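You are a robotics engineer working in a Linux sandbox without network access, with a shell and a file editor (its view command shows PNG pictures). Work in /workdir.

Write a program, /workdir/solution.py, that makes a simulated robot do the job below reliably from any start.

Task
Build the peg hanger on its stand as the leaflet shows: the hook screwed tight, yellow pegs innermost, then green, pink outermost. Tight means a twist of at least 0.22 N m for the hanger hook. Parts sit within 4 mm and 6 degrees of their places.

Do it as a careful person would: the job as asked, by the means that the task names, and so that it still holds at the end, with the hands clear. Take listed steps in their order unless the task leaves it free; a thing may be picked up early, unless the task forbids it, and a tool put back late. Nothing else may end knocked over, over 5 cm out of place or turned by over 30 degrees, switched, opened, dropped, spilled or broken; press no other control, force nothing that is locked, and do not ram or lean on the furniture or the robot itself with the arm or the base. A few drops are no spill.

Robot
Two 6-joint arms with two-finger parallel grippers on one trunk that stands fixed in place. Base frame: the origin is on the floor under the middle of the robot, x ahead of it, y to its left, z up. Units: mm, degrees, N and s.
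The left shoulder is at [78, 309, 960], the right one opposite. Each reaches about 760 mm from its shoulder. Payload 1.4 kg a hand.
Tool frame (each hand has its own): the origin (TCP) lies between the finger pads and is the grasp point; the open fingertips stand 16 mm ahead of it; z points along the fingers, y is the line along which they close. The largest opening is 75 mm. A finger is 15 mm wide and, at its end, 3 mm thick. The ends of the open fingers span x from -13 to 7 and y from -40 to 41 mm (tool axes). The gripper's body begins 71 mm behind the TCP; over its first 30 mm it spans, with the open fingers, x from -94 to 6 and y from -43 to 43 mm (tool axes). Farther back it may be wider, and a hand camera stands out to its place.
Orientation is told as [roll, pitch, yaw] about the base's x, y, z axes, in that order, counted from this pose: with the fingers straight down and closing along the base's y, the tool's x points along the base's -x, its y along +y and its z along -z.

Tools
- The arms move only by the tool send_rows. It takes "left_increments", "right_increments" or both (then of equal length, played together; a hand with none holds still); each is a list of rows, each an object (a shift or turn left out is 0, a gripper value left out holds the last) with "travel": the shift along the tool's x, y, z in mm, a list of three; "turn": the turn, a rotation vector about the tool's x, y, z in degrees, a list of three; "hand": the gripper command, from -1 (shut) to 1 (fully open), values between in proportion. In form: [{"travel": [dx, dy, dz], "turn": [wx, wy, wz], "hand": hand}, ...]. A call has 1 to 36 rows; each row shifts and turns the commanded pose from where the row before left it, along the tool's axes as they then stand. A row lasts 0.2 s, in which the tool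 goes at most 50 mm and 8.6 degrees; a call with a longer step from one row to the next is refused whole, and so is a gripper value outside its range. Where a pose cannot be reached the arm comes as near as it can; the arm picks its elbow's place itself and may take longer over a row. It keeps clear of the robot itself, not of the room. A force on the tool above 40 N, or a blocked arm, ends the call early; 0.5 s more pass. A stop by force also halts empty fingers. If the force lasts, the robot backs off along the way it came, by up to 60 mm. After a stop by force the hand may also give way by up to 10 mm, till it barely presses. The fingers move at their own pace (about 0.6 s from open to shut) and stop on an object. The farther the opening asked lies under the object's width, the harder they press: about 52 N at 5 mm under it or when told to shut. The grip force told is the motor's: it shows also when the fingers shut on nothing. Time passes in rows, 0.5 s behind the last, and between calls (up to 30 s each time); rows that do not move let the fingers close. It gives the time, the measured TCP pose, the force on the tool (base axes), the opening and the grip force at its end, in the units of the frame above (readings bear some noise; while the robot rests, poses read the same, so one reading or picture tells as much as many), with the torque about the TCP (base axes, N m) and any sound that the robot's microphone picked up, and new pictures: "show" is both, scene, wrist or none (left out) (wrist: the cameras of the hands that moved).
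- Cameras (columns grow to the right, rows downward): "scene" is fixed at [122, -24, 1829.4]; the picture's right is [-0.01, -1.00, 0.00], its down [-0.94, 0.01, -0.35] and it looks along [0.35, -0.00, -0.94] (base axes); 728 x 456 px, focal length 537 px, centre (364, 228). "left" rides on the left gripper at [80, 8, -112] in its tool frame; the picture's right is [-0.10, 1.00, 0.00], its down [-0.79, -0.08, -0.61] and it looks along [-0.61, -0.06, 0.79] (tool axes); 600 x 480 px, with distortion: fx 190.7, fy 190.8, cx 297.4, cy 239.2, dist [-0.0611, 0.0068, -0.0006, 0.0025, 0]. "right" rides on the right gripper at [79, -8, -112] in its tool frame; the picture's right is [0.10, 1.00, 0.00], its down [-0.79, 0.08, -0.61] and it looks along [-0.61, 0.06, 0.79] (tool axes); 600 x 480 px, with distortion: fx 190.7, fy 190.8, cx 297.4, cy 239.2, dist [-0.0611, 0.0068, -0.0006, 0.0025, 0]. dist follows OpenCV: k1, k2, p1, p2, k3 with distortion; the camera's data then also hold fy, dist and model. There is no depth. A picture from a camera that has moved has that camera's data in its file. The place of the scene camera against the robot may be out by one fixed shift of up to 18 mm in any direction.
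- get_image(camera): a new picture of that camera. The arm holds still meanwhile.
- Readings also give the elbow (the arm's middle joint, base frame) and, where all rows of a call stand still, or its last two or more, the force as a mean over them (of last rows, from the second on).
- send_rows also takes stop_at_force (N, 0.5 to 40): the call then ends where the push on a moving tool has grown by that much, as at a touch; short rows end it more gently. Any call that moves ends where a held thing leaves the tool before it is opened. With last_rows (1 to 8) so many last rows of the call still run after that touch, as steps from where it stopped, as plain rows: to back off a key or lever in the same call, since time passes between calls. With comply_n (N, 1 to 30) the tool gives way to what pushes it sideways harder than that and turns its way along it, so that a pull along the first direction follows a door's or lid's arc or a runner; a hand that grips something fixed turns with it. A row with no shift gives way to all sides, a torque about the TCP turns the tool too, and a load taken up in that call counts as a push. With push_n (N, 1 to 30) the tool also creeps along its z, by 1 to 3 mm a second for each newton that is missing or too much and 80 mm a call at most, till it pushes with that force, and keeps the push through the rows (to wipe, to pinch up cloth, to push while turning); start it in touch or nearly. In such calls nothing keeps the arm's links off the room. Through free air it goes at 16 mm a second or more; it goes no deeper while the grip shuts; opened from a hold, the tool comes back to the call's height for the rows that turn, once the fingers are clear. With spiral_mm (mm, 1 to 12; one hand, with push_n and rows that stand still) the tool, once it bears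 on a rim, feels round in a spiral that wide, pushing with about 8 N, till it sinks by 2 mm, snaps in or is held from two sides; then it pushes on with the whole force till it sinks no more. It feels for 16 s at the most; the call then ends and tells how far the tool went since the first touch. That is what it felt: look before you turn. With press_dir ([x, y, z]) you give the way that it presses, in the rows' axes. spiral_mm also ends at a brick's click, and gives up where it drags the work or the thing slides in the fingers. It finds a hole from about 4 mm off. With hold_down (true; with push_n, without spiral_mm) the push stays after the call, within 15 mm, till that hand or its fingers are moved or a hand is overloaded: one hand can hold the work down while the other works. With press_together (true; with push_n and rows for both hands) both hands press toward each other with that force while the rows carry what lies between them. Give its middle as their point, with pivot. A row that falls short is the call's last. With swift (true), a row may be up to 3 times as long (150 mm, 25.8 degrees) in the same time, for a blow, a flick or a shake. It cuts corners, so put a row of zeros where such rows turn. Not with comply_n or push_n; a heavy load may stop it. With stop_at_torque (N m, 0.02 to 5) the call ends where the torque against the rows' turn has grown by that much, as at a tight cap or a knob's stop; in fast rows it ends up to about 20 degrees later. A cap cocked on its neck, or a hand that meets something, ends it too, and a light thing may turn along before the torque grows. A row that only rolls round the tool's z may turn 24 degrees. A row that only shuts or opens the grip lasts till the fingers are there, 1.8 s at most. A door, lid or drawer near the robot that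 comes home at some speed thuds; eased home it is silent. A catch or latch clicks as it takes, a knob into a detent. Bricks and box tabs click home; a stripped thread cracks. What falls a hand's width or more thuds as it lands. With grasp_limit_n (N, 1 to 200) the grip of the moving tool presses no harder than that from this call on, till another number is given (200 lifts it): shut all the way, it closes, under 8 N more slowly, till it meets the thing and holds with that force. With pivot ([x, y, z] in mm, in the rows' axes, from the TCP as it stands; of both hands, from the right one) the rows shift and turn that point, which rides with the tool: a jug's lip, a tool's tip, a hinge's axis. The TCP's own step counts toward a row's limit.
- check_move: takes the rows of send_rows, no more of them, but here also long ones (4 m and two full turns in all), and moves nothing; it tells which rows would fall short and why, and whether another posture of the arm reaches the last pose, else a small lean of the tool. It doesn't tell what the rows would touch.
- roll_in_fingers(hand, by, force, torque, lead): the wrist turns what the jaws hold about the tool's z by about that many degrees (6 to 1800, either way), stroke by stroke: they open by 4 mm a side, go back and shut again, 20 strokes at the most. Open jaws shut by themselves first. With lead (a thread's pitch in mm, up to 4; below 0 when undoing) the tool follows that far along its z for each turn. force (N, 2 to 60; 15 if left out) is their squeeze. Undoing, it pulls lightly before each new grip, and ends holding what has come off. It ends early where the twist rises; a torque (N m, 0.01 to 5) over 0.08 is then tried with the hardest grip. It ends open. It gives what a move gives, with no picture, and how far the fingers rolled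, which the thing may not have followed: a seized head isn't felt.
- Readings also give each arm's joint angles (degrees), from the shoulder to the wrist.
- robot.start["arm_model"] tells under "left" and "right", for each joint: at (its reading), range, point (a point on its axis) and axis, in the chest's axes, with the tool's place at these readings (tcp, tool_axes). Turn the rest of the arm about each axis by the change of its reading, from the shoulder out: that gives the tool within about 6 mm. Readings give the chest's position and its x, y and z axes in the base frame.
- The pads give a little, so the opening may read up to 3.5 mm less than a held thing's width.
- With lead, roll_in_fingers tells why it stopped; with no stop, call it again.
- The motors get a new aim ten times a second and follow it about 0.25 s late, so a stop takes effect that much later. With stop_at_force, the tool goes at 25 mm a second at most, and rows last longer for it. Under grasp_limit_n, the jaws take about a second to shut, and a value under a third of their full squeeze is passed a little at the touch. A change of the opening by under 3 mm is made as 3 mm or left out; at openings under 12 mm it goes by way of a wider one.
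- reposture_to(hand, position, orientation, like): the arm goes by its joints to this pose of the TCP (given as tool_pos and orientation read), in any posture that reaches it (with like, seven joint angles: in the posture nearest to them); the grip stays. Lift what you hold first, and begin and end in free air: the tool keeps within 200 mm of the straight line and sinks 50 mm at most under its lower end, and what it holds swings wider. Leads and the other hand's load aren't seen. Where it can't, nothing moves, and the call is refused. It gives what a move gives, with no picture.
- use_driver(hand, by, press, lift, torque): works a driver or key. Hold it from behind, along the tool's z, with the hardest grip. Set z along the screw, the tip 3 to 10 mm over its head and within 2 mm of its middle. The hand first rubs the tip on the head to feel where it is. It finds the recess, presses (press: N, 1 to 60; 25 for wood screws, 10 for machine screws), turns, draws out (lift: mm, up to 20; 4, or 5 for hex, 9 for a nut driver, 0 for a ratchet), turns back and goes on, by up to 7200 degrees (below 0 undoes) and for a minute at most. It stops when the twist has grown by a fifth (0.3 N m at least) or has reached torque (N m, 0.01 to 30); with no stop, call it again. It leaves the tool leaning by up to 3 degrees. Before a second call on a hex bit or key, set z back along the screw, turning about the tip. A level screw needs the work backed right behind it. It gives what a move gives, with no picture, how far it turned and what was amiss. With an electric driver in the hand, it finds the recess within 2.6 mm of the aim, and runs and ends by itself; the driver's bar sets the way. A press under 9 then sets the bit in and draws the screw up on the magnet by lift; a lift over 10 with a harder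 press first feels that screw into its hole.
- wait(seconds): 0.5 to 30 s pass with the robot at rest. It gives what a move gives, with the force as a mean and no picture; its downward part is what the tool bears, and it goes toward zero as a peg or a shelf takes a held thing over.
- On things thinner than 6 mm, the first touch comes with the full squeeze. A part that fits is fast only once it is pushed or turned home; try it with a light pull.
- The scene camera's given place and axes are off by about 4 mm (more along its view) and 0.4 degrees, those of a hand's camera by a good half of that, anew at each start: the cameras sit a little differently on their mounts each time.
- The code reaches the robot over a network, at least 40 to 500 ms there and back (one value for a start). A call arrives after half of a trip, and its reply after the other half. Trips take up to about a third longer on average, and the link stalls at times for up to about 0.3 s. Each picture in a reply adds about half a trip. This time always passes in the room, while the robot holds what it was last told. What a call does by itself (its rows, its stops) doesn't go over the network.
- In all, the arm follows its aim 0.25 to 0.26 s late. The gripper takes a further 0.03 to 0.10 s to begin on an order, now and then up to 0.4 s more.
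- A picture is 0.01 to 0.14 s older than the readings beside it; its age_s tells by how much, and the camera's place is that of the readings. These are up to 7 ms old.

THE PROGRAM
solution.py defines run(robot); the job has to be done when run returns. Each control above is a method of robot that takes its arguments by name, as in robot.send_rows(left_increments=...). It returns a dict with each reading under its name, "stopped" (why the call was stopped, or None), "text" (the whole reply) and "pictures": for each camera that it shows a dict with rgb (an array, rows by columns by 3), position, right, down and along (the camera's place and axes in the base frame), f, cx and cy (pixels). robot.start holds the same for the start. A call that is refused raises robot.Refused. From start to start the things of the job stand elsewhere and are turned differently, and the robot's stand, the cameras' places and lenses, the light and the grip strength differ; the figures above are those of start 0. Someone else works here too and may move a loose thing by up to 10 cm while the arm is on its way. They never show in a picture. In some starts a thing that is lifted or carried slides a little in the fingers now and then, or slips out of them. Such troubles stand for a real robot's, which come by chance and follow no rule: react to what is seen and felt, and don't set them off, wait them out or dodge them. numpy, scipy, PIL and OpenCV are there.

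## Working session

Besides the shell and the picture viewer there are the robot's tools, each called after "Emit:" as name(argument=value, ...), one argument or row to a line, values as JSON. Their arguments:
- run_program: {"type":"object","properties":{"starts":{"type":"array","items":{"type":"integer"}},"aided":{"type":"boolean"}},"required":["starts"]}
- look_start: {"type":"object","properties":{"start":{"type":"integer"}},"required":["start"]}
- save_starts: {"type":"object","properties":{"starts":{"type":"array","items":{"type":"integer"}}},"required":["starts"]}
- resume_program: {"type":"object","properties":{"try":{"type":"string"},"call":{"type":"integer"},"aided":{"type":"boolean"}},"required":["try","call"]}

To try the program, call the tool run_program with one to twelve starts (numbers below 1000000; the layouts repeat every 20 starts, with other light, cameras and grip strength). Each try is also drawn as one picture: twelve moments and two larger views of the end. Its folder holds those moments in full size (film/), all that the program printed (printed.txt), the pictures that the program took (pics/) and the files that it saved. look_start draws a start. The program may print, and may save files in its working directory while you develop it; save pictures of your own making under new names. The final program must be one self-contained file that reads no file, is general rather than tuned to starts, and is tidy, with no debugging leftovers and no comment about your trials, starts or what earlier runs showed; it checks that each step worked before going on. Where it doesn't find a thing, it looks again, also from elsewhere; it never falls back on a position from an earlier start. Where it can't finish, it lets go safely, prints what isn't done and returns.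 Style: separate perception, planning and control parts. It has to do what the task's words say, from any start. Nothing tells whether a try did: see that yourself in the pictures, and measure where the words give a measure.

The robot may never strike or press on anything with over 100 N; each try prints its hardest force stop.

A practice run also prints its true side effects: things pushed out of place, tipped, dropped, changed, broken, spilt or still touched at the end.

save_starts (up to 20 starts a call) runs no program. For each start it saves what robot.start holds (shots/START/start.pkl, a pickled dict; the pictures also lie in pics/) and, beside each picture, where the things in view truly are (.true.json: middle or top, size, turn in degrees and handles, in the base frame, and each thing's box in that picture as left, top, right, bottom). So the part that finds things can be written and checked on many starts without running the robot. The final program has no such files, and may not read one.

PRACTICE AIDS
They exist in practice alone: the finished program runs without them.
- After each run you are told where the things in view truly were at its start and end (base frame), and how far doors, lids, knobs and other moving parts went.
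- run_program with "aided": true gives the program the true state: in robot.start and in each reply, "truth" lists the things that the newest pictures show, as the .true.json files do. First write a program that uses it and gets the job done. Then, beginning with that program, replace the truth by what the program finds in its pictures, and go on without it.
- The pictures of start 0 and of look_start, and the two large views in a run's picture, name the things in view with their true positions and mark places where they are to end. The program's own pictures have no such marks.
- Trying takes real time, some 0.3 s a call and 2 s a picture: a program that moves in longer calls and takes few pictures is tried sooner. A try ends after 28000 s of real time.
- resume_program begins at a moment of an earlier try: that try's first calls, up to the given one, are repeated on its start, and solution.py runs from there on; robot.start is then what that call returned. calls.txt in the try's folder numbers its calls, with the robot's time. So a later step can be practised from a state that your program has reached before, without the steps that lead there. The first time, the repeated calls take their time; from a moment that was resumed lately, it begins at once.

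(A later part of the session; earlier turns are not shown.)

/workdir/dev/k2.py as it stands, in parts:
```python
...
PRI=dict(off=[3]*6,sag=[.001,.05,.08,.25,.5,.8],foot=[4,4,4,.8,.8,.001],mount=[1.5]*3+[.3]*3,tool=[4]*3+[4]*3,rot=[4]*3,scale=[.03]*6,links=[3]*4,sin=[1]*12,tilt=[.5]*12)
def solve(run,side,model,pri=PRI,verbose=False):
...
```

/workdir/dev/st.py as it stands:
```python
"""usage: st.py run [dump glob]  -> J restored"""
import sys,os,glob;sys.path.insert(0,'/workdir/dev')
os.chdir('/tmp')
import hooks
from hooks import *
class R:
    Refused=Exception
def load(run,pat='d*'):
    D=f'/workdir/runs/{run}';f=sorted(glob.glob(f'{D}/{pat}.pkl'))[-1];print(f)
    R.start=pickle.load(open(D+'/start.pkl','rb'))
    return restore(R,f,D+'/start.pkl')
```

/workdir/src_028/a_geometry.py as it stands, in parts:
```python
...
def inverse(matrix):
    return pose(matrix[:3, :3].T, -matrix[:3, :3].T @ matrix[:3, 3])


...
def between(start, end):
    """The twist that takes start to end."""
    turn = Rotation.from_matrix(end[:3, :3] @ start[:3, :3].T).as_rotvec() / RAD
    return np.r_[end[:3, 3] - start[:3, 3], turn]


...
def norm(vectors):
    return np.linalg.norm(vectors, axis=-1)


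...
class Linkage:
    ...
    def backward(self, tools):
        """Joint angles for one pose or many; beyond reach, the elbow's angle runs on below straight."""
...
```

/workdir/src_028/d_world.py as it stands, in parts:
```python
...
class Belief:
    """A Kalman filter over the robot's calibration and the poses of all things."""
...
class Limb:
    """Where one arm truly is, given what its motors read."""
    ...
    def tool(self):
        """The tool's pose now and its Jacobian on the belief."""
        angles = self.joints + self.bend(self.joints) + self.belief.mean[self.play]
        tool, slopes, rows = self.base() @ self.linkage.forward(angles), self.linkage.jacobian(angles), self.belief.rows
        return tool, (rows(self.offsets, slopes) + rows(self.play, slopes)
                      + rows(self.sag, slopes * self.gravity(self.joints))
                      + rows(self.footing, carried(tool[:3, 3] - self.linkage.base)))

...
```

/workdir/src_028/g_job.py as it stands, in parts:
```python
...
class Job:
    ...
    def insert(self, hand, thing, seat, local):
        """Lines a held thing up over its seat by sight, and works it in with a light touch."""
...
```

```bash
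cd /workdir/dev && cat > k3.py <<'EOF'
"""true tool pose against told, from pictures that show both the rack and something else"""
import sys;sys.path.insert(0,'/workdir/dev')
from st import *
run,side=sys.argv[1:3]
obs,first=pickle.load(open(f'/workdir/dev/obs_{run}.pkl','rb'))
start=pickle.load(open(f'/workdir/runs/{run}/start.pkl','rb'));L=Limb(side,start,Belief());K=L.linkage
last=pickle.load(open(sorted(glob.glob(f'/workdir/runs/{run}/v*.pkl'))[-1],'rb'))['things']
S,Rk=[[M for n,c,M,h,u in last if n==k][0] for k in('stand','rack')]
a=np.degrees(np.arctan2(*(Rk-S)[1::-1,3])-np.arctan2(-300,-25));print('stand',S[:3,3],'rack',Rk[:3,3],'turn',a,'dist',norm((S-Rk)[:2,3]))
G=at(535,0,0)@at(yaw=-a)@at(-S[0,3],-S[1,3],0);seen=[]
for f in sorted(glob.glob(f'/workdir/runs/{run}/v*.pkl')):
    d=pickle.load(open(f,'rb'))
    if d['camera']!=side:continue
    T=d['told']@inverse(L.mount);q=K.backward(T)
    if any(np.abs(q-p).max()<12 for p in seen):continue
    seen.append(q);e=between(T,G@d['pose']@inverse(L.mount));print(f[-7:-4],q.round(),T[:3,3].round(),e.round(1))
EOF
python3 k3.py 026_start47 left; python3 k3.py 028_start58 left;  python3 k3.py 028_start58 right
```

```text
stand [522.11   7.09 740.38] rack [ 501.85 -293.85  739.23] turn 0.9129502331223608 dist 301.62143076169366
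005 [ 11. -12. 124.  33.  97.   9.] [373. 250. 962.] [  8.6   2.  -21.    0.3   8.1   0.1]
006 [ -9.  12.  99.  45.  65. -57.] [460. 326. 955.] [ -0.6  -8.  -16.   -2.6   8.3   0.6]
007 [ 34.   2. 124.   7. 103.  13.] [411.  93. 933.] [  5.9  16.9 -27.8   3.5   7.8   0.1]
008 [ 37.  40.  76.  21. 100.  12.] [526. -24. 902.] [  5.7  19.9 -29.6   4.    7.8   0.3]
009 [ 33.  41.  75.  23.  78. -20.] [527. -23. 899.] [  4.   19.  -27.5   3.7   8.3   0.5]
010 [ 20.  60.  54.  33. 124.  49.] [644. 158. 838.] [ -2.8  15.  -23.7   1.6   8.    0.3]
015 [ 33.  34.  89.   9.  82. -11.] [520. -14. 904.] [  8.   19.  -30.2   3.6   8.1   0.1]
022 [  -6.   57.   56.   69.   57. -109.] [560. 298. 824.] [-1.6 -3.7 -5.1 -1.9  8.5  1.2]
025 [38. 61. 32. 46. 99.  9.] [561. -68. 923.] [  1.8  29.9 -37.7   5.2  10.1   0.4]
026 [37. 52. 54. 23. 98.  9.] [579. -75. 932.] [ 10.1  21.4 -34.7   4.3   7.7  -0.1]
033 [ -0.  25. 110.  25. 107.  59.] [472. 314. 835.] [ -4.2  -1.1 -13.5  -1.4   7.1   0.6]
038 [ 32.  42.  60.  54.  86. -13.] [488.  24. 930.] [  4.   20.1 -18.6   3.6   8.2   0.8]
047 [-20.  44.  85.  57.  76.  38.] [430. 366. 815.] [ -0.2 -10.6   6.   -3.9   6.5   2.3]
056 [ 52.  48.  76.  51. 102. -70.] [399. -13. 819.] [13.4 27.6 -8.3  5.9  6.1  2. ]
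067 [ 10.  22. 121.  -2. 119.  42.] [499. 281. 842.] [ -1.5   8.2 -22.6  -0.1   7.8   0.6]
069 [  7.  30. 123. -15. 115.  35.] [507. 292. 800.] [ -2.7   9.4 -23.7  -0.2   8.    0.8]
071 [ 50.  50.  50.  56. 128.  67.] [470. -77. 931.] [ 11.3  28.6 -22.7   5.5   6.3   1.1]
081 [ 42.  12. 102.  24. 107.  25.] [417.  21. 971.] [  9.6  21.8 -26.5   4.6   7.2   0.6]
082 [ 16.  27.  79.  39.  63. -46.] [530. 118. 968.] [  2.9  10.9 -21.9   1.1   9.3   0.8]
083 [  2.  58.  62.  -3.  69. -15.] [732. 230. 886.] [  6.2   6.1 -35.   -0.9   8.9  -0.4]
089 [ 45.  35.  74.  25. 138.  46.] [521. -18. 988.] [ 15.6  21.2 -30.3   5.    6.5   0.3]
096 [ 19.  27.  82.  20.  41. -41.] [ 523.   23. 1014.] [ 12.3  10.4 -26.5   2.    9.4   0.2]
101 [ 43.  32.  83.  16. 125.  35.] [518. -22. 961.] [ 15.7  22.7 -31.3   4.8   6.8   0.5]
151 [58. 45. 79. -7. 99.  5.] [ 412. -232.  918.] [ 27.3  23.3 -42.    7.3   6.3  -0.3]
155 [58. 46. 61. 10. 98.  5.] [ 424. -247.  979.] [ 27.   22.9 -41.5   7.1   6.3  -0.3]
156 [ 18.  31.  78.  17.  54. -29.] [ 572.   47. 1000.] [ 11.8  12.6 -30.2   1.5   9.7  -0.2]
160 [ 19.  37.  91.  -1.  55. -30.] [571.  43. 907.] [ 10.7  14.8 -29.2   1.6   9.4  -0.1]
193 [ 59.  52.  69.  -9. 116.  14.] [ 454. -240.  920.] [ 28.8  22.3 -43.2   7.4   5.8  -0.5]
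196 [ 58.  55.  50.   8. 114.  14.] [ 472. -249.  981.] [ 29.5  22.  -43.6   7.2   5.9  -0.4]
197 [ 12.  43.  59.  32.  39. -46.] [602.  73. 998.] [ 10.2  11.8 -26.4   0.6  10.1   0.2]
203 [ 12.  50.  68.  17.  36. -48.] [609.  70. 902.] [  8.    9.5 -23.5   0.6   9.6  -0.1]
238 [ 57.  51.  71. -11.  87.  -3.] [ 419. -272.  922.] [ 28.3  23.2 -44.9   7.6   6.2  -0.2]
243 [57. 55. 49.  7. 86. -3.] [ 429. -291.  980.] [ 28.2  23.1 -45.6   7.6   6.3  -0.2]
245 [ 13.  35.  78.   4.  59. -21.] [ 630.   94. 1001.] [ 12.8  10.7 -34.2   1.1   9.4  -0.3]
stand [533.37  -6.79 740.03] rack [ 503.3  -306.65  739.9 ] turn -0.9636798130105344 dist 301.36566655429
006 [ 11. -12. 124.  34.  97.   9.] [371. 249. 962.] [-13.3   1.2  12.3  -2.1  -3.1   1.3]
007 [-10.  22.  94.  51.  65. -57.] [456. 333. 909.] [-4.6  6.4  9.  -0.6 -3.2  1.4]
008 [ 32.   8. 120.  16. 102.  12.] [403. 117. 895.] [-5.4 -2.9 10.1 -2.7 -2.4  1.1]
009 [33. 51. 62. 37. 98. 10.] [537.   5. 861.] [-3.9 -1.7  7.6 -2.5 -1.9  1.1]
010 [ 29.  52.  59.  40.  76. -22.] [536.   5. 861.] [-3.2  0.5  7.7 -2.2 -1.8  1.2]
011 [  8.  57.  62.  36. 101.  17.] [605. 247. 805.] [-2.1  4.5  8.1 -1.7 -3.3  1.3]
019 [ 30.  54.  45.  56.  82. -16.] [528.  17. 899.] [-0.9  0.1  6.1 -2.3 -2.1  1.4]
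020 [-15.  43.  91.  62.  75.  54.] [401. 309. 818.] [ 1.1  7.7  1.3  0.1 -4.1  2.2]
024 [32. 54. 69. 59. 79. 92.] [410. -11. 799.] [ 2.  -0.8  2.5 -1.9 -2.8  2.1]
026 [ 30.  55.  66.  63.  58. -91.] [433.  22. 801.] [ 0.4 -1.9  3.2 -1.8 -2.4  1.7]
030 [ 31.  57.  46.  43.  81. -14.] [562. -21. 888.] [-2.  -0.   8.3 -2.2 -2.1  1.1]
036 [  9.  34.  99.  46. 116.  78.] [441. 276. 810.] [ 0.4  1.1  4.1 -1.8 -4.1  1.8]
042 [ 29.  48.  60.  56.  84. -16.] [489.  54. 875.] [-0.2 -2.   5.3 -2.3 -2.4  1.6]
045 [-1. 50. 71. 63. 91. 69.] [493. 271. 815.] [ 1.3  4.9  3.8 -0.9 -3.9  1.8]
049 [ 47.  48.  78.  51.  85. -44.] [364.  -5. 796.] [-2.9 -6.9 -0.  -2.5 -1.8  1.6]
061 [ 18.  58.  62.  64. 111. -92.] [541. 251. 820.] [-5.7  0.5  1.4 -2.1 -3.3  1.7]
065 [ 44.  48.  90.  60. 114. -58.] [370. 138. 800.] [-8.5 -4.9 -4.4 -2.9 -2.7  1.9]
078 [ 38.  22.  91.  38. 106.  23.] [430.  47. 933.] [-5.6 -5.1  7.4 -2.7 -2.3  0.8]
079 [ 15.  39.  65.  55.  64. -45.] [527. 130. 932.] [-3.8  0.6  8.9 -1.6 -2.6  1. ]
080 [  3.  65.  55.   4. 109.  10.] [729. 311. 826.] [-8.3  5.2 13.  -1.6 -3.3  0.1]
081 [  2.  80.  36.   8. 107.   9.] [756. 322. 780.] [-8.5  4.6 12.7 -1.5 -3.3 -0. ]
084 [ 43.  41.  72.  28. 137.  38.] [532.   7. 941.] [-7.7 -4.7  6.8 -2.9 -2.4 -0. ]
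088 [ 17.  40.  65.  40.  40. -44.] [538.  37. 970.] [-6.5  1.9 10.9 -1.3 -2.4  0.5]
089 [ 41.  40.  62.  44. 126.  36.] [515.   3. 964.] [-7.  -6.4  6.9 -2.9 -2.3  0.2]
127 [54. 50. 75. -2. 97.  4.] [ 447. -205.  872.] [-9.2 -2.5  8.1 -2.4 -1.3 -0.2]
130 [54. 52. 56. 15. 97.  4.] [ 464. -219.  939.] [-9.5 -3.1  7.6 -2.3 -1.3 -0.1]
131 [ 18.  36.  78.  13.  63. -13.] [593.  59. 961.] [-8.3  2.3 13.6 -1.7 -2.3  0.1]
134 [ 19.  38.  89.  -2.  66. -14.] [584.  55. 897.] [-7.5  2.4 13.9 -1.6 -2.5  0.1]
173 [ 55.  57.  69. -12. 113.  11.] [ 491. -213.  873.] [-11.6  -2.1   8.4  -2.5  -1.5  -0.6]
176 [ 54.  58.  52.   5. 112.  10.] [ 511. -221.  933.] [-11.4  -2.8   8.1  -2.4  -1.5  -0.5]
177 [ 10.  40.  78.   4.  45. -19.] [616.  88. 959.] [-9.9  4.6 13.2 -1.2 -2.3 -0.2]
181 [ 11.  45.  86. -10.  46. -18.] [614.  84. 896.] [-10.2   2.8  13.7  -1.1  -2.5  -0.3]
222 [ 57.  65.  61. -13. 100.   3.] [ 463. -267.  840.] [-11.2  -0.1   7.8  -2.3  -1.3  -0.5]
stand [533.37  -6.79 740.03] rack [ 503.3  -306.65  739.9 ] turn -0.9636798130105344 dist 301.36566655429
003 [ 11. -12. 124.  33.  97.   9.] [ 373. -249.  964.] [-1.  -0.1 -8.5  2.2  3.6 -1.4]
004 [ -8.  15.  98.  48.  66. -58.] [ 456. -323.  939.] [-7.4  5.2 -4.8  3.2  4.4 -2.1]
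005 [ 34.   5. 122.  11. 103.  11.] [ 409. -101.  918.] [ -7.3  -4.7 -12.3   0.4   4.1  -1.2]
051 [ 34.  23. 120.  13.  65. -56.] [364. -45. 812.] [  0.2 -15.1  -7.9  -1.3   5.4  -2.8]
055 [ 34.  48.  60.  29.  85. -12.] [555.  38. 915.] [  2.3 -10.4 -14.3  -0.1   5.3  -1.9]
067 [ 57.  53.  67.  28.  82. -21.] [363. 174. 817.] [  4.1 -20.2 -13.7  -3.    4.3  -2.6]
071 [ 33.  49.  53.  57.  88. -15.] [500. -20. 905.] [ -1.7 -11.   -7.8  -0.8   4.7  -3.1]
076 [ 41.  18.  95.  32. 108.  22.] [424. -29. 950.] [  0.8 -10.6 -11.5  -0.3   3.9  -2.2]
077 [ 16.  32.  74.  46.  65. -48.] [ 528. -123.  947.] [-3.1 -7.3 -7.5  0.8  5.7 -2.6]
137 [ -8.  23. 104.  11.  86. -11.] [ 539. -369.  899.] [  0.2   2.3 -10.3   4.1   3.2  -2.2]
140 [ -8.  22.  91.  25.  86. -11.] [ 552. -370.  958.] [ -0.4   2.  -10.8   4.1   3.4  -2.3]
143 [ 24.  44.  54.  42.  78. -20.] [577. -46. 964.] [ -1.2 -11.7 -12.    0.5   5.4  -2.6]
151 [43. 43. 48. 53. 98.  6.] [477.  61. 990.] [  0.1 -12.9 -12.9  -0.8   4.4  -2.6]
157 [42. 39. 68. 36. 97.  6.] [477.  58. 935.] [  1.  -14.  -12.9  -0.8   4.2  -2.6]
161 [-10.  13. 111.  27.  88. -13.] [ 446. -370.  896.] [-1.8  2.7 -6.9  3.6  3.  -3.1]
164 [-10.  12. 100.  41.  88. -12.] [ 451. -369.  953.] [-2.4  2.4 -6.6  3.6  3.1 -3.2]
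165 [ 35.  36.  56.  62. 105.  28.] [477. -36. 992.] [ -0.2 -10.9  -8.5  -0.1   3.6  -3.1]
170 [ 36.  35.  74.  46. 106.  29.] [474. -35. 922.] [ -0.3 -11.4  -8.6  -0.2   3.5  -3.1]
188 [ 12.  20. 110.   2.  99.   5.] [ 537. -224.  902.] [  0.2  -5.7 -12.8   2.4   3.7  -2.1]
191 [11. 19. 99. 16. 98.  4.] [ 548. -225.  953.] [ -0.8  -4.9 -12.3   2.5   3.7  -2.1]
195 [ 19.  41.  70.  24.  73. -23.] [601. -77. 929.] [ -2.  -10.3 -12.6   1.1   5.6  -2.2]
198 [ 14.  32.  84.  53. 125.  72.] [ 499. -251.  895.] [ 0.9 -6.4 -5.8  1.2  2.  -3.2]
209 [ -6.   6. 123.  15.  80. -21.] [ 443. -328.  897.] [-2.7  1.  -9.1  3.7  3.6 -2.6]
213 [ 29.  16.  89.  38.  84. -16.] [451. -71. 991.] [ -3.2 -10.9 -10.9   0.1   4.8  -2.7]
218 [ 29.  17. 102.  23.  82. -16.] [453. -73. 929.] [ -2.6 -12.1 -10.7   0.2   4.9  -2.7]
233 [ -6.  27. 110.  -2.  77. -20.] [ 552. -324.  859.] [ -1.8  -0.4 -11.    4.    4.   -2.2]
241 [ 18.  43.  60.  30.  84. -10.] [ 627. -105.  964.] [ -1.7  -8.  -13.7   1.6   5.   -2. ]
243 [ 18.  45.  72.  16.  84. -10.] [ 628. -104.  894.] [ -1.2  -8.8 -13.5   1.6   5.   -2.1]
256 [  4.  40.  70.  48.  89. -11.] [ 552. -274.  897.] [-3.4 -2.5 -5.4  2.2  3.7 -3.4]
260 [  4.  43.  52.  63.  89. -11.] [ 557. -274.  951.] [-3.7 -3.2 -5.4  2.1  3.7 -3.5]
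261 [ 32.  23.  75.  63. 104.  37.] [422. -93. 983.] [-1.8 -9.2 -6.2 -0.2  3.1 -3.4]
264 [ 32.  23.  90.  48. 105.  38.] [422. -90. 921.] [ -1.3 -10.4  -6.3  -0.2   3.1  -3.3]
```

```bash
cd /workdir/dev && cat > k4.py <<'EOF'
from k2 import *
pri=dict(PRI,foot=[20,20,20,.8,.8,.001],links=[5]*4)
A=['off','sag','foot','mount']
for run in sys.argv[1:]:
    for side in('left','right'):
        try:
            solve(run,side,A,pri);solve(run,side,A+['links'],pri)
            start=pickle.load(open(f'/workdir/runs/{run}/start.pkl','rb'));K=Limb(side,start,Belief()).linkage;print('    model',norm(np.diff(K.points,axis=0)).round(1),K.points[0].round(1),(K.points[1]-K.points[0]).round(1),(K.tool[:3,3]-K.points[4]).round(1))
        except Exception as e:print(run,side,e)
EOF
export OMP_NUM_THREADS=1; (timeout 570 python3 k4.py 026_start47 028_start73 > /tmp/a.txt 2>&1 & timeout 570 python3 k4.py 028_start58 028_start68 > /tmp/b.txt 2>&1; wait); cat /tmp/a.txt /tmp/b.txt | sed 's/off+sag+foot+mount/A/'
```

```text
026_start47 left A n=112 chi 3.39 med 1.02 ev 3180 off[-1.   1.3 -1.2  7.9 -1.4  0.6] sag[ 0.   -0.01  0.13  0.42  0.84  1.8 ] foot[12.5 -2.1  0.1  0.5 -0.4  0. ] stand [519.  -5. 740.]
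026_start47 left A+links n=112 chi 3.05 med 0.72 ev 2883 off[-0.7  1.4 -1.2  8.2 -1.4  0.7] sag[ 0.    0.01 -0.03  0.45  1.15  1.83] foot[17.4 -4.8 -0.8  0.5 -0.3  0. ] links[-5.9 -3.3 -3.5  3.8] stand [519.  -3. 740.]
    model [ 45.5 264.  252.3  74.1  35.2] [ 60.  299.7 919. ] [20.   0.  40.9] [166.2   0.  -44. ]
026_start47 right A n=111 chi 1.01 med 0.28 ev 1147 off[-0.5  0.3  0.1 -0.8 -0.8  2.6] sag[0.   0.05 0.04 0.22 0.43 1.49] foot[-7.7 -5.8  2.1 -0.  -0.8 -0. ] stand [530.  -6. 740.]
026_start47 right A+links n=111 chi 1.01 med 0.29 ev 1158 off[-0.5  0.5  0.1 -0.8 -0.8  2.6] sag[0.   0.03 0.02 0.23 0.43 1.5 ] foot[-7.7 -5.9  0.8  0.  -0.8 -0. ] links[ 1.  -0.4 -1.1  0.3] stand [530.  -6. 740.]
    model [ 45.5 264.  252.3  74.   35.3] [  60.  -300.3  919. ] [19.9  0.  40.9] [166.3   0.  -43.9]
028_start73 left A n=85 chi 0.47 med 0.32 ev 1130 off[-0.5  0.5 -0.3  3.6 -0.9 -0.6] sag[0.   0.04 0.13 0.3  1.06 1.6 ] foot[ 6.7 -0.3  1.4  0.  -0.6  0. ] stand [528.   2. 740.]
028_start73 left A+links n=85 chi 0.44 med 0.30 ev 1113 off[-0.3  0.7 -0.3  3.8 -0.9 -0.5] sag[0.   0.03 0.04 0.3  1.18 1.6 ] foot[ 8.2 -1.5 -0.4 -0.  -0.7  0. ] links[-0.8 -1.9 -1.4  2.2] stand [528.   2. 740.]
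    model [ 45.5 264.  252.2  74.   35.3] [ 59.8 299.8 919.1] [20.   0.  40.9] [166.4   0.  -43.9]
028_start73 right A n=115 chi 0.69 med 0.36 ev 1203 off[-0.1  0.3  0.3  5.   0.6 -1.9] sag[0.   0.05 0.07 0.29 0.95 1.56] foot[12.9  5.  -6.2 -0.1 -1.3 -0. ] stand [526.   1. 740.]
028_start73 right A+links n=115 chi 0.67 med 0.32 ev 1194 off[-0.1  0.6  0.3  5.   0.6 -1.8] sag[0.   0.04 0.04 0.25 0.89 1.58] foot[13.8  6.  -4.6 -0.2 -1.3 -0. ] links[-1.7 -1.2 -0.4 -0.7] stand [525.   1. 740.]
    model [ 45.5 264.  252.3  74.   35.3] [  59.8 -300.2  919.1] [20.   0.  40.9] [166.2   0.  -44.1]
028_start58 left A n=99 chi 0.73 med 0.35 ev 1280 off[-0.2  1.  -0.7 -3.8 -1.3  0.9] sag[0.   0.02 0.14 0.27 0.98 1.53] foot[-18.4   4.    4.7   0.1  -1.1   0. ] stand [531.  -0. 740.]
028_start58 left A+links n=99 chi 0.71 med 0.35 ev 1280 off[-0.2  0.7 -0.5 -3.7 -1.3  0.8] sag[0.   0.04 0.09 0.28 0.99 1.52] foot[-17.1   3.7   4.    0.2  -1.    0. ] links[-1.3 -0.7 -0.6 -0.4] stand [530.  -0. 740.]
    model [ 45.5 264.  252.3  74.   35.3] [ 59.9 299.9 919. ] [19.9  0.  40.9] [166.3   0.  -44. ]
028_start58 right A n=122 chi 0.69 med 0.53 ev 1299 off[-0.7  0.6  0.2  3.5 -1.4  3.7] sag[0.   0.04 0.03 0.22 0.64 1.57] foot[ 6.4 -0.7 -2.3 -0.2 -1.1 -0. ] stand [526.   1. 740.]
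028_start58 right A+links n=122 chi 0.69 med 0.53 ev 1311 off[-0.7  0.4  0.3  3.5 -1.4  3.8] sag[0.   0.05 0.04 0.29 0.6  1.57] foot[ 6.6 -0.5 -1.4 -0.2 -1.1 -0. ] links[-0.6 -0.2  1.8 -0.3] stand [526.   1. 740.]
    model [ 45.5 264.  252.3  74.   35.3] [  59.9 -300.1  919. ] [20.   0.  40.9] [166.3   0.  -44. ]
028_start68 left A n=96 chi 0.70 med 0.41 ev 1512 off[ 0.1 -0.2 -0.2 -0.2  0.8  5.3] sag[0.   0.04 0.09 0.35 0.97 1.43] foot[ 0.8  1.4  0.8 -0.1 -0.5 -0. ] stand [536.  -0. 740.]
028_start68 left A+links n=96 chi 0.70 med 0.40 ev 1526 off[ 0.2 -0.1 -0.2 -0.2  0.8  5.4] sag[0.   0.05 0.1  0.3  1.04 1.4 ] foot[ 0.2  1.3  1.1 -0.1 -0.5 -0. ] links[-0.   0.8 -0.8  0.6] stand [536.  -0. 740.]
    model [ 45.5 264.  252.2  74.1  35.3] [ 59.9 300.  918.9] [20.   0.  40.9] [166.3   0.  -43.9]
028_start68 right A n=112 chi 0.76 med 0.49 ev 1244 off[-0.1  0.5 -0.6 -0.4 -0.   7.4] sag[0.   0.05 0.03 0.13 0.65 1.52] foot[-2.7 -2.7  2.9 -0.1 -0.3 -0. ] stand [536.   0. 740.]
028_start68 right A+links n=112 chi 0.74 med 0.47 ev 1253 off[-0.1  0.8 -0.7 -0.3  0.   7.4] sag[ 0.    0.04 -0.    0.08  0.63  1.52] foot[-2.5 -2.7  1.9 -0.1 -0.3 -0. ] links[ 0.5 -0.9 -1.4  0.4] stand [536.   0. 740.]
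    model [ 45.5 264.  252.3  74.   35.3] [  59.9 -300.   918.9] [20.   0.  40.9] [166.2   0.  -44. ]
```

```bash
cd /workdir; ls; wc -l src/*; cat src/d_world.py
```

```text
bak
dev
log.txt
pics
runs
shots
solution.py
src
src_025
src_026
src_027
src_028
src_bak1
start0
v
   316 src/a_geometry.py
   132 src/b_parts.py
   311 src/c_perception.py
   384 src/d_world.py
   386 src/e_planning.py
   171 src/f_control.py
   558 src/g_job.py
  2258 total


# How far a thing may have shifted: by a knock, by a slip in the fingers, or by a turn between the pads.
KNOCK, SLIP, PIVOT = spread(3.5, 4), (3.5, 1, 3.5, 2.5, 9, 2.5), (0.7, 0.3, 0.7, 1, 8, 1)
# How far a thing may be from resting flat: where it was set out, or where it fell.
FLAT, PROPPED = spread(0.5, 0.3), np.array([0.5, 0.5, 12, 10, 10, 0.3])


class Belief:
    """A Kalman filter over the robot's calibration and the poses of all things."""

    def __init__(self):
        self.mean, self.covariance, self.used = np.zeros(300), np.zeros((300, 300)), 0

    def add(self, sigma, mean=0.0):
        block = slice(self.used, self.used + len(sigma))
        self.used, self.mean[block] = block.stop, mean
        self.loosen(block, sigma)
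        return block

    def rows(self, block, matrix):
        """A Jacobian that is this matrix on the block and zero elsewhere."""
        jacobian = np.zeros((len(matrix), len(self.mean)))
        jacobian[:, block] = matrix
        return jacobian

    def spread_of(self, jacobian):
        return jacobian @ self.covariance @ jacobian.T

    def loosen(self, block, sigma):
        self.covariance[block, block] += np.diag(np.square(sigma))

    def redefine(self, block, jacobian, sigma):
        """Makes the block's error a function of all errors, plus fresh noise."""
        own, cross = self.spread_of(jacobian), jacobian @ self.covariance
        self.covariance[block], self.covariance[:, block] = cross, cross.T
        self.covariance[block, block] = own
        self.loosen(block, sigma)

    def update(self, jacobian, surprise, noise):
        cross = self.covariance @ jacobian.T
        gain = cross @ np.linalg.inv(jacobian @ cross + noise)
        self.mean += gain @ surprise
        self.covariance -= gain @ cross.T
        self.covariance = (self.covariance + self.covariance.T) / 2


def told_pose(readings, side):
    rotation = Rotation.from_euler("xyz", readings[side + "_orientation"], degrees=True).as_matrix()
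    return pose(rotation @ np.diag([-1.0, 1, -1]), readings[side + "_tool_pos"])


class Limb:
    """Where one arm truly is, given what its motors read."""
    PLAY = np.array([0.14, 0.09, 0.06, 0.12, 0.16, 0.12])
    MASSES = np.array([1.2, 1.0, 0.5, 0.8])
    CARRIED_BY = np.triu(np.ones((4, 4)))[[0, 0, 1, 2, 3, 3]]

    def __init__(self, side, start, belief):
        self.side, self.belief = side, belief
        self.linkage = Linkage(start["arm_model"][side], np.array(start["chest position"]))
        self.mount = inverse(told_pose(start, side)) @ View(side, start["pictures"][side]).told
        self.offsets = belief.add([2.0] * 6)
        self.sag = belief.add([0, 0.05, 0.08, 0.25, 0.5, 0.8], [0, 0.02, 0.06, 0.28, 0.68, 1.5])
        self.footing = belief.add([4, 4, 4, 0.8, 0.8, 0])
        self.mount_error = belief.add(spread(1.5, 0.3))
        self.play = belief.add(self.PLAY)
        self.joints, self.opening = self.linkage.backward(told_pose(start, side)), 75.0

    def note(self, joints):
        """Takes new motor angles; the play in the joints is then another."""
        travel = np.abs(joints - self.joints).max()
        if travel > 0.12:
            self.belief.mean[self.play] *= 0.4
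            self.belief.redefine(self.play, self.belief.rows(self.play, 0.4 * np.eye(6)), 0.92 * self.PLAY)
            self.belief.loosen(self.offsets, [0.004 * np.sqrt(travel)] * 6)
        self.joints = joints

    def gravity(self, joints):
        """The torque of the arm's own weight about each joint, N m."""
        tool, points, axes = self.linkage.chain(joints)
        centres = np.array([points[1:3].mean(0), points[2:4].mean(0), points[4], apply(tool, np.array([-35, 0, -90]))])
        moments = np.cross(centres[None] - points[:, None], -0.0098 * Z) @ axes[..., None]
        return (moments[..., 0] * self.MASSES * self.CARRIED_BY).sum(1)

    def bend(self, joints):
        """By how much the links stand off the motors' angles."""
        mean = self.belief.mean
        return mean[self.offsets] + mean[self.sag] * self.gravity(joints)

    def base(self):
        foot = pose(position=self.linkage.base)
        return nudge(foot, self.belief.mean[self.footing]) @ inverse(foot)

    def chain(self, joints):
        tool, points, _ = self.linkage.chain(joints + self.bend(joints))
        base = self.base()
        return base @ tool, apply(base, points)

    def tool(self):
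        """The tool's pose now and its Jacobian on the belief."""
        angles = self.joints + self.bend(self.joints) + self.belief.mean[self.play]
        tool, slopes, rows = self.base() @ self.linkage.forward(angles), self.linkage.jacobian(angles), self.belief.rows
        return tool, (rows(self.offsets, slopes) + rows(self.play, slopes)
                      + rows(self.sag, slopes * self.gravity(self.joints))
                      + rows(self.footing, carried(tool[:3, 3] - self.linkage.base)))

    def attached(self, place, block):
        """Pose and Jacobian of something fixed to the tool, whose own error is in this block."""
        tool, jacobian = self.tool()
        place = tool @ nudge(place, self.belief.mean[block])
        return place, carried(place[:3, 3] - tool[:3, 3]) @ jacobian + self.belief.rows(block, turned(tool))

    def rough_joints(self, tools):
        return self.linkage.backward(inverse(self.base()) @ tools) - self.belief.mean[self.offsets]

    def joints_for(self, tool):
        """The motor angles that truly put the tool there."""
        angles = self.linkage.backward(inverse(self.base()) @ tool)
        return angles - self.bend(angles - self.belief.mean[self.offsets])

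    def bodies(self, joints=None, opening=None):
        tool, points = self.chain(self.joints if joints is None else joints)
        hand = gripper(self.opening if opening is None else opening)
        return [(body, tool @ place) for body, place in hand] + links(points)


@dataclass(eq=False)
class Thing:
    """One real thing; its place is in its holder's tool frame while it is held.  Home: seen to be right in its seat."""
    part: Part
    colour: str
    block: slice
    place: np.ndarray = None
    holder: Limb = None
    seat: "Seat" = None
    home: bool = False
    loose: bool = True

    def __str__(self):
        return f"{self.colour} {self.part.name}"


@dataclass(eq=False)
class Seat:
    """A place for a part on another thing: its poses there, how deep it goes in, its leading point,
    and how far it has to be screwed on before it stays."""
    base: Thing
    poses: list
    depth: float
    tip: np.ndarray
    screw: float = 0


class World:
    """What is known of the robot and the things on the table."""

    def __init__(self, start):
        self.belief = Belief()
        self.limbs = {side: Limb(side, start, self.belief) for side in ("left", "right")}
        self.scene_error = self.belief.add(spread(11, 0.4))
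        self.things = []

    def new(self, part, colour, loose=True):
        self.things.append(Thing(part, colour, self.belief.add(np.zeros(6)), loose=loose))
        return self.things[-1]

    def known(self, *left_out):
        return [thing for thing in self.things if thing.place is not None and thing not in left_out]

    def locate(self, thing):
        if thing.holder:
            return thing.holder.attached(thing.place, thing.block)
        return nudge(thing.place, self.belief.mean[thing.block]), self.belief.rows(thing.block, np.eye(6))

    def pose(self, thing):
        return self.locate(thing)[0] if thing.holder else nudge(thing.place, self.belief.mean[thing.block])

    def grip(self, thing):
        """A held thing's pose in the tool frame."""
        return nudge(thing.place, self.belief.mean[thing.block])

    def put(self, thing, place, sigma, like=None, holder=None):
        """Sets a thing's pose, as uncertain as the given (pose, Jacobian) that it hangs on, and sigma more."""
        jacobian = np.zeros((6, len(self.belief.mean)))
        if like:
            jacobian = carried(place[:3, 3] - like[0][:3, 3]) @ like[1]
        if holder:
            tool, of_tool = holder.tool()
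            jacobian = turned(tool).T @ (jacobian - carried(place[:3, 3] - tool[:3, 3]) @ of_tool)
            place = inverse(tool) @ place
        thing.place, thing.holder, thing.seat, thing.home, self.belief.mean[thing.block] = place, holder, None, False, 0
        self.belief.redefine(thing.block, jacobian, sigma)

    def held_by(self, limb):
        return next((thing for thing in self.things if thing.holder is limb), None)

    def view(self, camera, picture):
        view = View(camera, picture)
        if camera in self.limbs:
            limb = self.limbs[camera]
            limb.note(limb.linkage.backward(view.told @ inverse(limb.mount)))
        return view

    def camera(self, view):
        if view.camera in self.limbs:
            limb = self.limbs[view.camera]
            return limb.attached(limb.mount, limb.mount_error)
        return nudge(view.told, self.belief.mean[self.scene_error]), self.belief.rows(self.scene_error, np.eye(6))

    def matcher(self, view, thing):
        view.pose = self.camera(view)[0]
        screens = [(other.part.body, self.pose(other), -0.15) for other in self.known(thing)]
        for side, limb in self.limbs.items():
            bodies = limb.bodies()
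            screens += [(*body, 1.5) for body in bodies[:3]] if side == view.camera else [(*body, 6) for body in bodies]
        alike = [(other.part.body, self.pose(other), 2) for other in self.known(thing) if other.colour == thing.colour]
        return Matcher(view, thing.part, thing.colour, screens, alike)

    def relation(self, view, thing):
        """A thing's pose, and the Jacobian of its twist as the camera would see it."""
        (place, of_thing), (camera, of_camera) = self.locate(thing), self.camera(view)
        return place, of_thing - carried(place[:3, 3] - camera[:3, 3]) @ of_camera

    def mishap(self, thing, sigma):
        """The covariance of a shift of a thing at rest or, along the tool's axes, of a held one between the pads."""
        if not thing.holder:
            return np.diag(np.square(sigma))
        tool = thing.holder.tool()[0]
        root = carried(self.pose(thing)[:3, 3] - apply(tool, 10 * Z)) @ turned(tool) * sigma
        return root @ root.T

    def measure(self, view, thing, shift=None):
        """Updates the belief by the thing's look in a picture.  True: seen; False: not there; None: no telling.

        With a shift that it may have had, the thing is sought that far; else it counts only where it was expected.
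        """
        place, jacobian = self.relation(view, thing)
        expected, matcher = self.belief.spread_of(jacobian), self.matcher(view, thing)
        if not view.shows(apply(place, thing.part.body.core)).any():
            return None
        fit = matcher.fit(place, 2 * expected + np.diag(spread(0.5, 0.5) ** 2))
        for reach, doubtful in ((0.3, 0.75), (1, 0.68), (1, 0.6), (4, GOOD_FIT)) if shift is not None else ():
            if fit and fit.quality < doubtful:
                wide = matcher.fit(place, 2 * expected + reach * self.mishap(thing, shift))
                fit = wide if wide and wide.beats(fit, 0.02 + 0.03 * reach) else fit
        if shift is not None and fit and not (thing.holder or thing.seat):
            fit = matcher.unmistaken(fit)
        TRACE(view, thing, fit, place, expected)
        if fit is None or fit.quality < (0.8 if thing.holder else 1) * GOOD_FIT:
            missing = fit and fit.seen > 0.45 and (fit.quality < 0.35 or not thing.seat)
            return False if missing and shift is not None else None
        return self.absorb(view, thing, fit, shift)

    def absorb(self, view, thing, fit, shift=KNOCK):
        """Takes in a fit; one far off what was expected means that the thing, or else the hand, has shifted."""
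        place, jacobian = self.relation(view, thing)
        moved = between(place, fit.pose)
        surprise = moved + fit.pull
        if surprise @ np.linalg.solve(self.belief.spread_of(jacobian) + fit.covariance, surprise) > (18 if shift is None else 25):
            if shift is None:
                return None
            if thing.holder:
                axes = turned(thing.holder.tool()[0])
                self.belief.covariance[thing.block, thing.block] += axes.T @ self.mishap(thing, shift) @ axes
            elif norm(moved[3:]) > 90:
                self.put(thing, fit.pose, spread(10, 5))
                return self.absorb(view, thing, fit)
            elif thing.loose:
                self.jostle(thing, spread(norm(moved[:3]) + 0.5, norm(moved[3:]) + 0.5))
                if thing.seat and thing.seat.base.seat:
                    self.jostle(thing.seat.base, spread(0.3, 2))
            if view.camera in self.limbs and not (thing.holder or view.placed):
                self.belief.loosen(self.limbs[view.camera].play, 3 * Limb.PLAY)
        self.belief.update(jacobian, surprise, fit.covariance)
        view.placed |= not thing.holder
        return True

    def discover(self, view, things, rests, slack=FLAT, support=None):
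        """Hunts a picture for things of one kind that have no known place, on the table or on top of another thing."""
        missing, area = [thing for thing in things if thing.place is None], TABLE_AREA
        if not missing:
            return
        if support:
            corners = apply(self.pose(support), support.part.body.corners)
            area = np.array([corners.min(0), corners.max(0)])[:, :2]
            rests = [shifted(rest, (corners[:, 2].max() - TABLE) * Z) for rest in rests]
        part, colour = missing[0].part, missing[0].colour
        claimed = [(other.part.body, self.pose(other), 8 if other.part is LEAFLET else 4) for other in self.known()
                   if other.colour == colour or other.part is LEAFLET]
        for fit in self.matcher(view, missing[0]).hunt(rests, 0.7 * slack, claimed, area, 6 + 3 * len(missing)):
            place = laid(rests, fit.pose, view.pose[:3, 3])
            shown = fit.quality > GOOD_FIT + 0.05 and fit.seen > (0.25 if part is LEAFLET else 0.5)
            if missing and shown and self.vacant(part, place):
                thing = missing.pop(0)
                self.put(thing, place, RESTING * spread(30, 30) + slack)
                self.absorb(view, thing, fit)

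    def square_up(self, view, stand):
        """Finds how the stand's tenon is turned, which only a close picture tells."""
        (place, jacobian), matcher = self.locate(stand), Matcher(view, TENON, stand.colour, [])
        view.pose, jacobian[5] = self.camera(view)[0], 0
        place = max((place @ at(yaw=yaw) for yaw in range(-45, 45, 2)), key=matcher.contrast)
        self.put(stand, place, (0, 0, 0, 0, 0, 4), (place, jacobian))

    def misfit(self, thing, seat):
        """How far the thing is from its place at the seat's mouth, and the Jacobian of that."""
        (place, of_thing), (base, of_base) = self.locate(thing), self.locate(seat.base)
        point, home = (apply(frame, seat.tip + seat.depth * Z) for frame in (place, base @ seat.poses[0]))
        return point - home, (carried(point - place[:3, 3]) @ of_thing - carried(home - base[:3, 3]) @ of_base)[:3]

    def judge(self, thing):
        """Notes whether a thing sits in its seat, straight and all the way down; if so, each of the two tells of the other."""
        miss, jacobian = self.misfit(thing, thing.seat)
        tilt = lean(inverse(self.pose(thing.seat.base)) @ self.pose(thing))
        thing.home = norm(miss[:2]) < 4 and miss[2] < 4.5 and tilt < 8
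        LOG("JUDGE", thing, miss, tilt, thing.home)
        if thing.home:
            self.belief.update(jacobian, -miss, np.diag([0.6, 0.6, 1.2]) ** 2)

    def occupant(self, seat):
        return next((thing for thing in self.things if thing.seat is seat), None)

    def filled(self, seat):
        return any(thing.seat is seat and thing.home for thing in self.things)

    def stack(self, thing):
        """A thing and all that sits on it."""
        return [thing] + [rider for other in self.things if other.seat and other.seat.base is thing for rider in self.stack(other)]

    def forget(self, thing):
        for rider in self.stack(thing):
            rider.place = rider.seat = rider.holder = None

    def expect(self, view, things, seat):
        """Looks whether one of these things whose place is unknown is in this seat."""
        thing = next((thing for thing in things if thing.place is None), None)
        if thing is None or seat.base.place is None or self.occupant(seat):
            return
        for local in seat.poses[::3]:
            self.put(thing, self.pose(seat.base) @ local, (1.2, 1.2, 0.6, 1.5, 1.5, 3), self.locate(seat.base))
            if self.measure(view, thing):
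                thing.seat = seat
                return self.judge(thing)
            self.forget(thing)

    def read_holes(self, view, seats, pegs):
        """Looks which of the pegs, listed by colour, is in each of these seats."""
        for seat in (seat for seat in seats if seat.base.place is not None):
            view.pose = self.camera(view)[0]
            head = view.cells(apply(self.pose(seat.base) @ seat.poses[0], PEG.body.core * (1, 1, 0)))
            colour = max(PEG_COLOURS, key=lambda name: view.colours[name][head].mean())
            if view.colours[colour][head].mean() > 0.4:
                self.expect(view, pegs[colour], seat)

    def jostle(self, thing, sigma, pivot=np.zeros(3)):
        """Notes that a thing may have shifted, with all that sits on it, about this point of it."""
        pivot = apply(self.pose(thing), pivot)
        slopes = sum(self.belief.rows(rider.block, carried(self.pose(rider)[:3, 3] - pivot).T) for rider in self.stack(thing))
        self.belief.covariance += slopes.T @ np.diag(np.square(sigma)) @ slopes

    def swing(self, thing, angle):
        """Notes that a thing was turned about its upright axis, with all that sits on it."""
        centre = self.pose(thing)[:3, 3]
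        for rider in self.stack(thing):
            self.belief.mean[rider.block] += between(self.pose(rider), swung(self.pose(rider), centre, angle))
        self.jostle(thing, (0, 0, 0, 0, 0, 0.4 * angle))

    def vacant(self, part, place):
        core = apply(place, part.body.core)
        return all((other.part.body.distance(apply(inverse(self.pose(other)), core)) < 0).mean() < 0.2
                   for other in self.known())


def laid(rests, place, eye):
    """The nearest way of resting on the table, slid along the line of sight."""
    rest = max(rests, key=lambda rest: rest[2, :3] @ place[2, :3])
    ray = place[:3, 3] - eye
    spot = place[:3, 3] + ray * (TABLE + rest[2, 3] - place[2, 3]) / ray[2]
    return pose(rot(yaw_of(place @ inverse(rest)) * Z) @ rest[:3, :3], spot)


def TRACE(*arguments):
    pass
```

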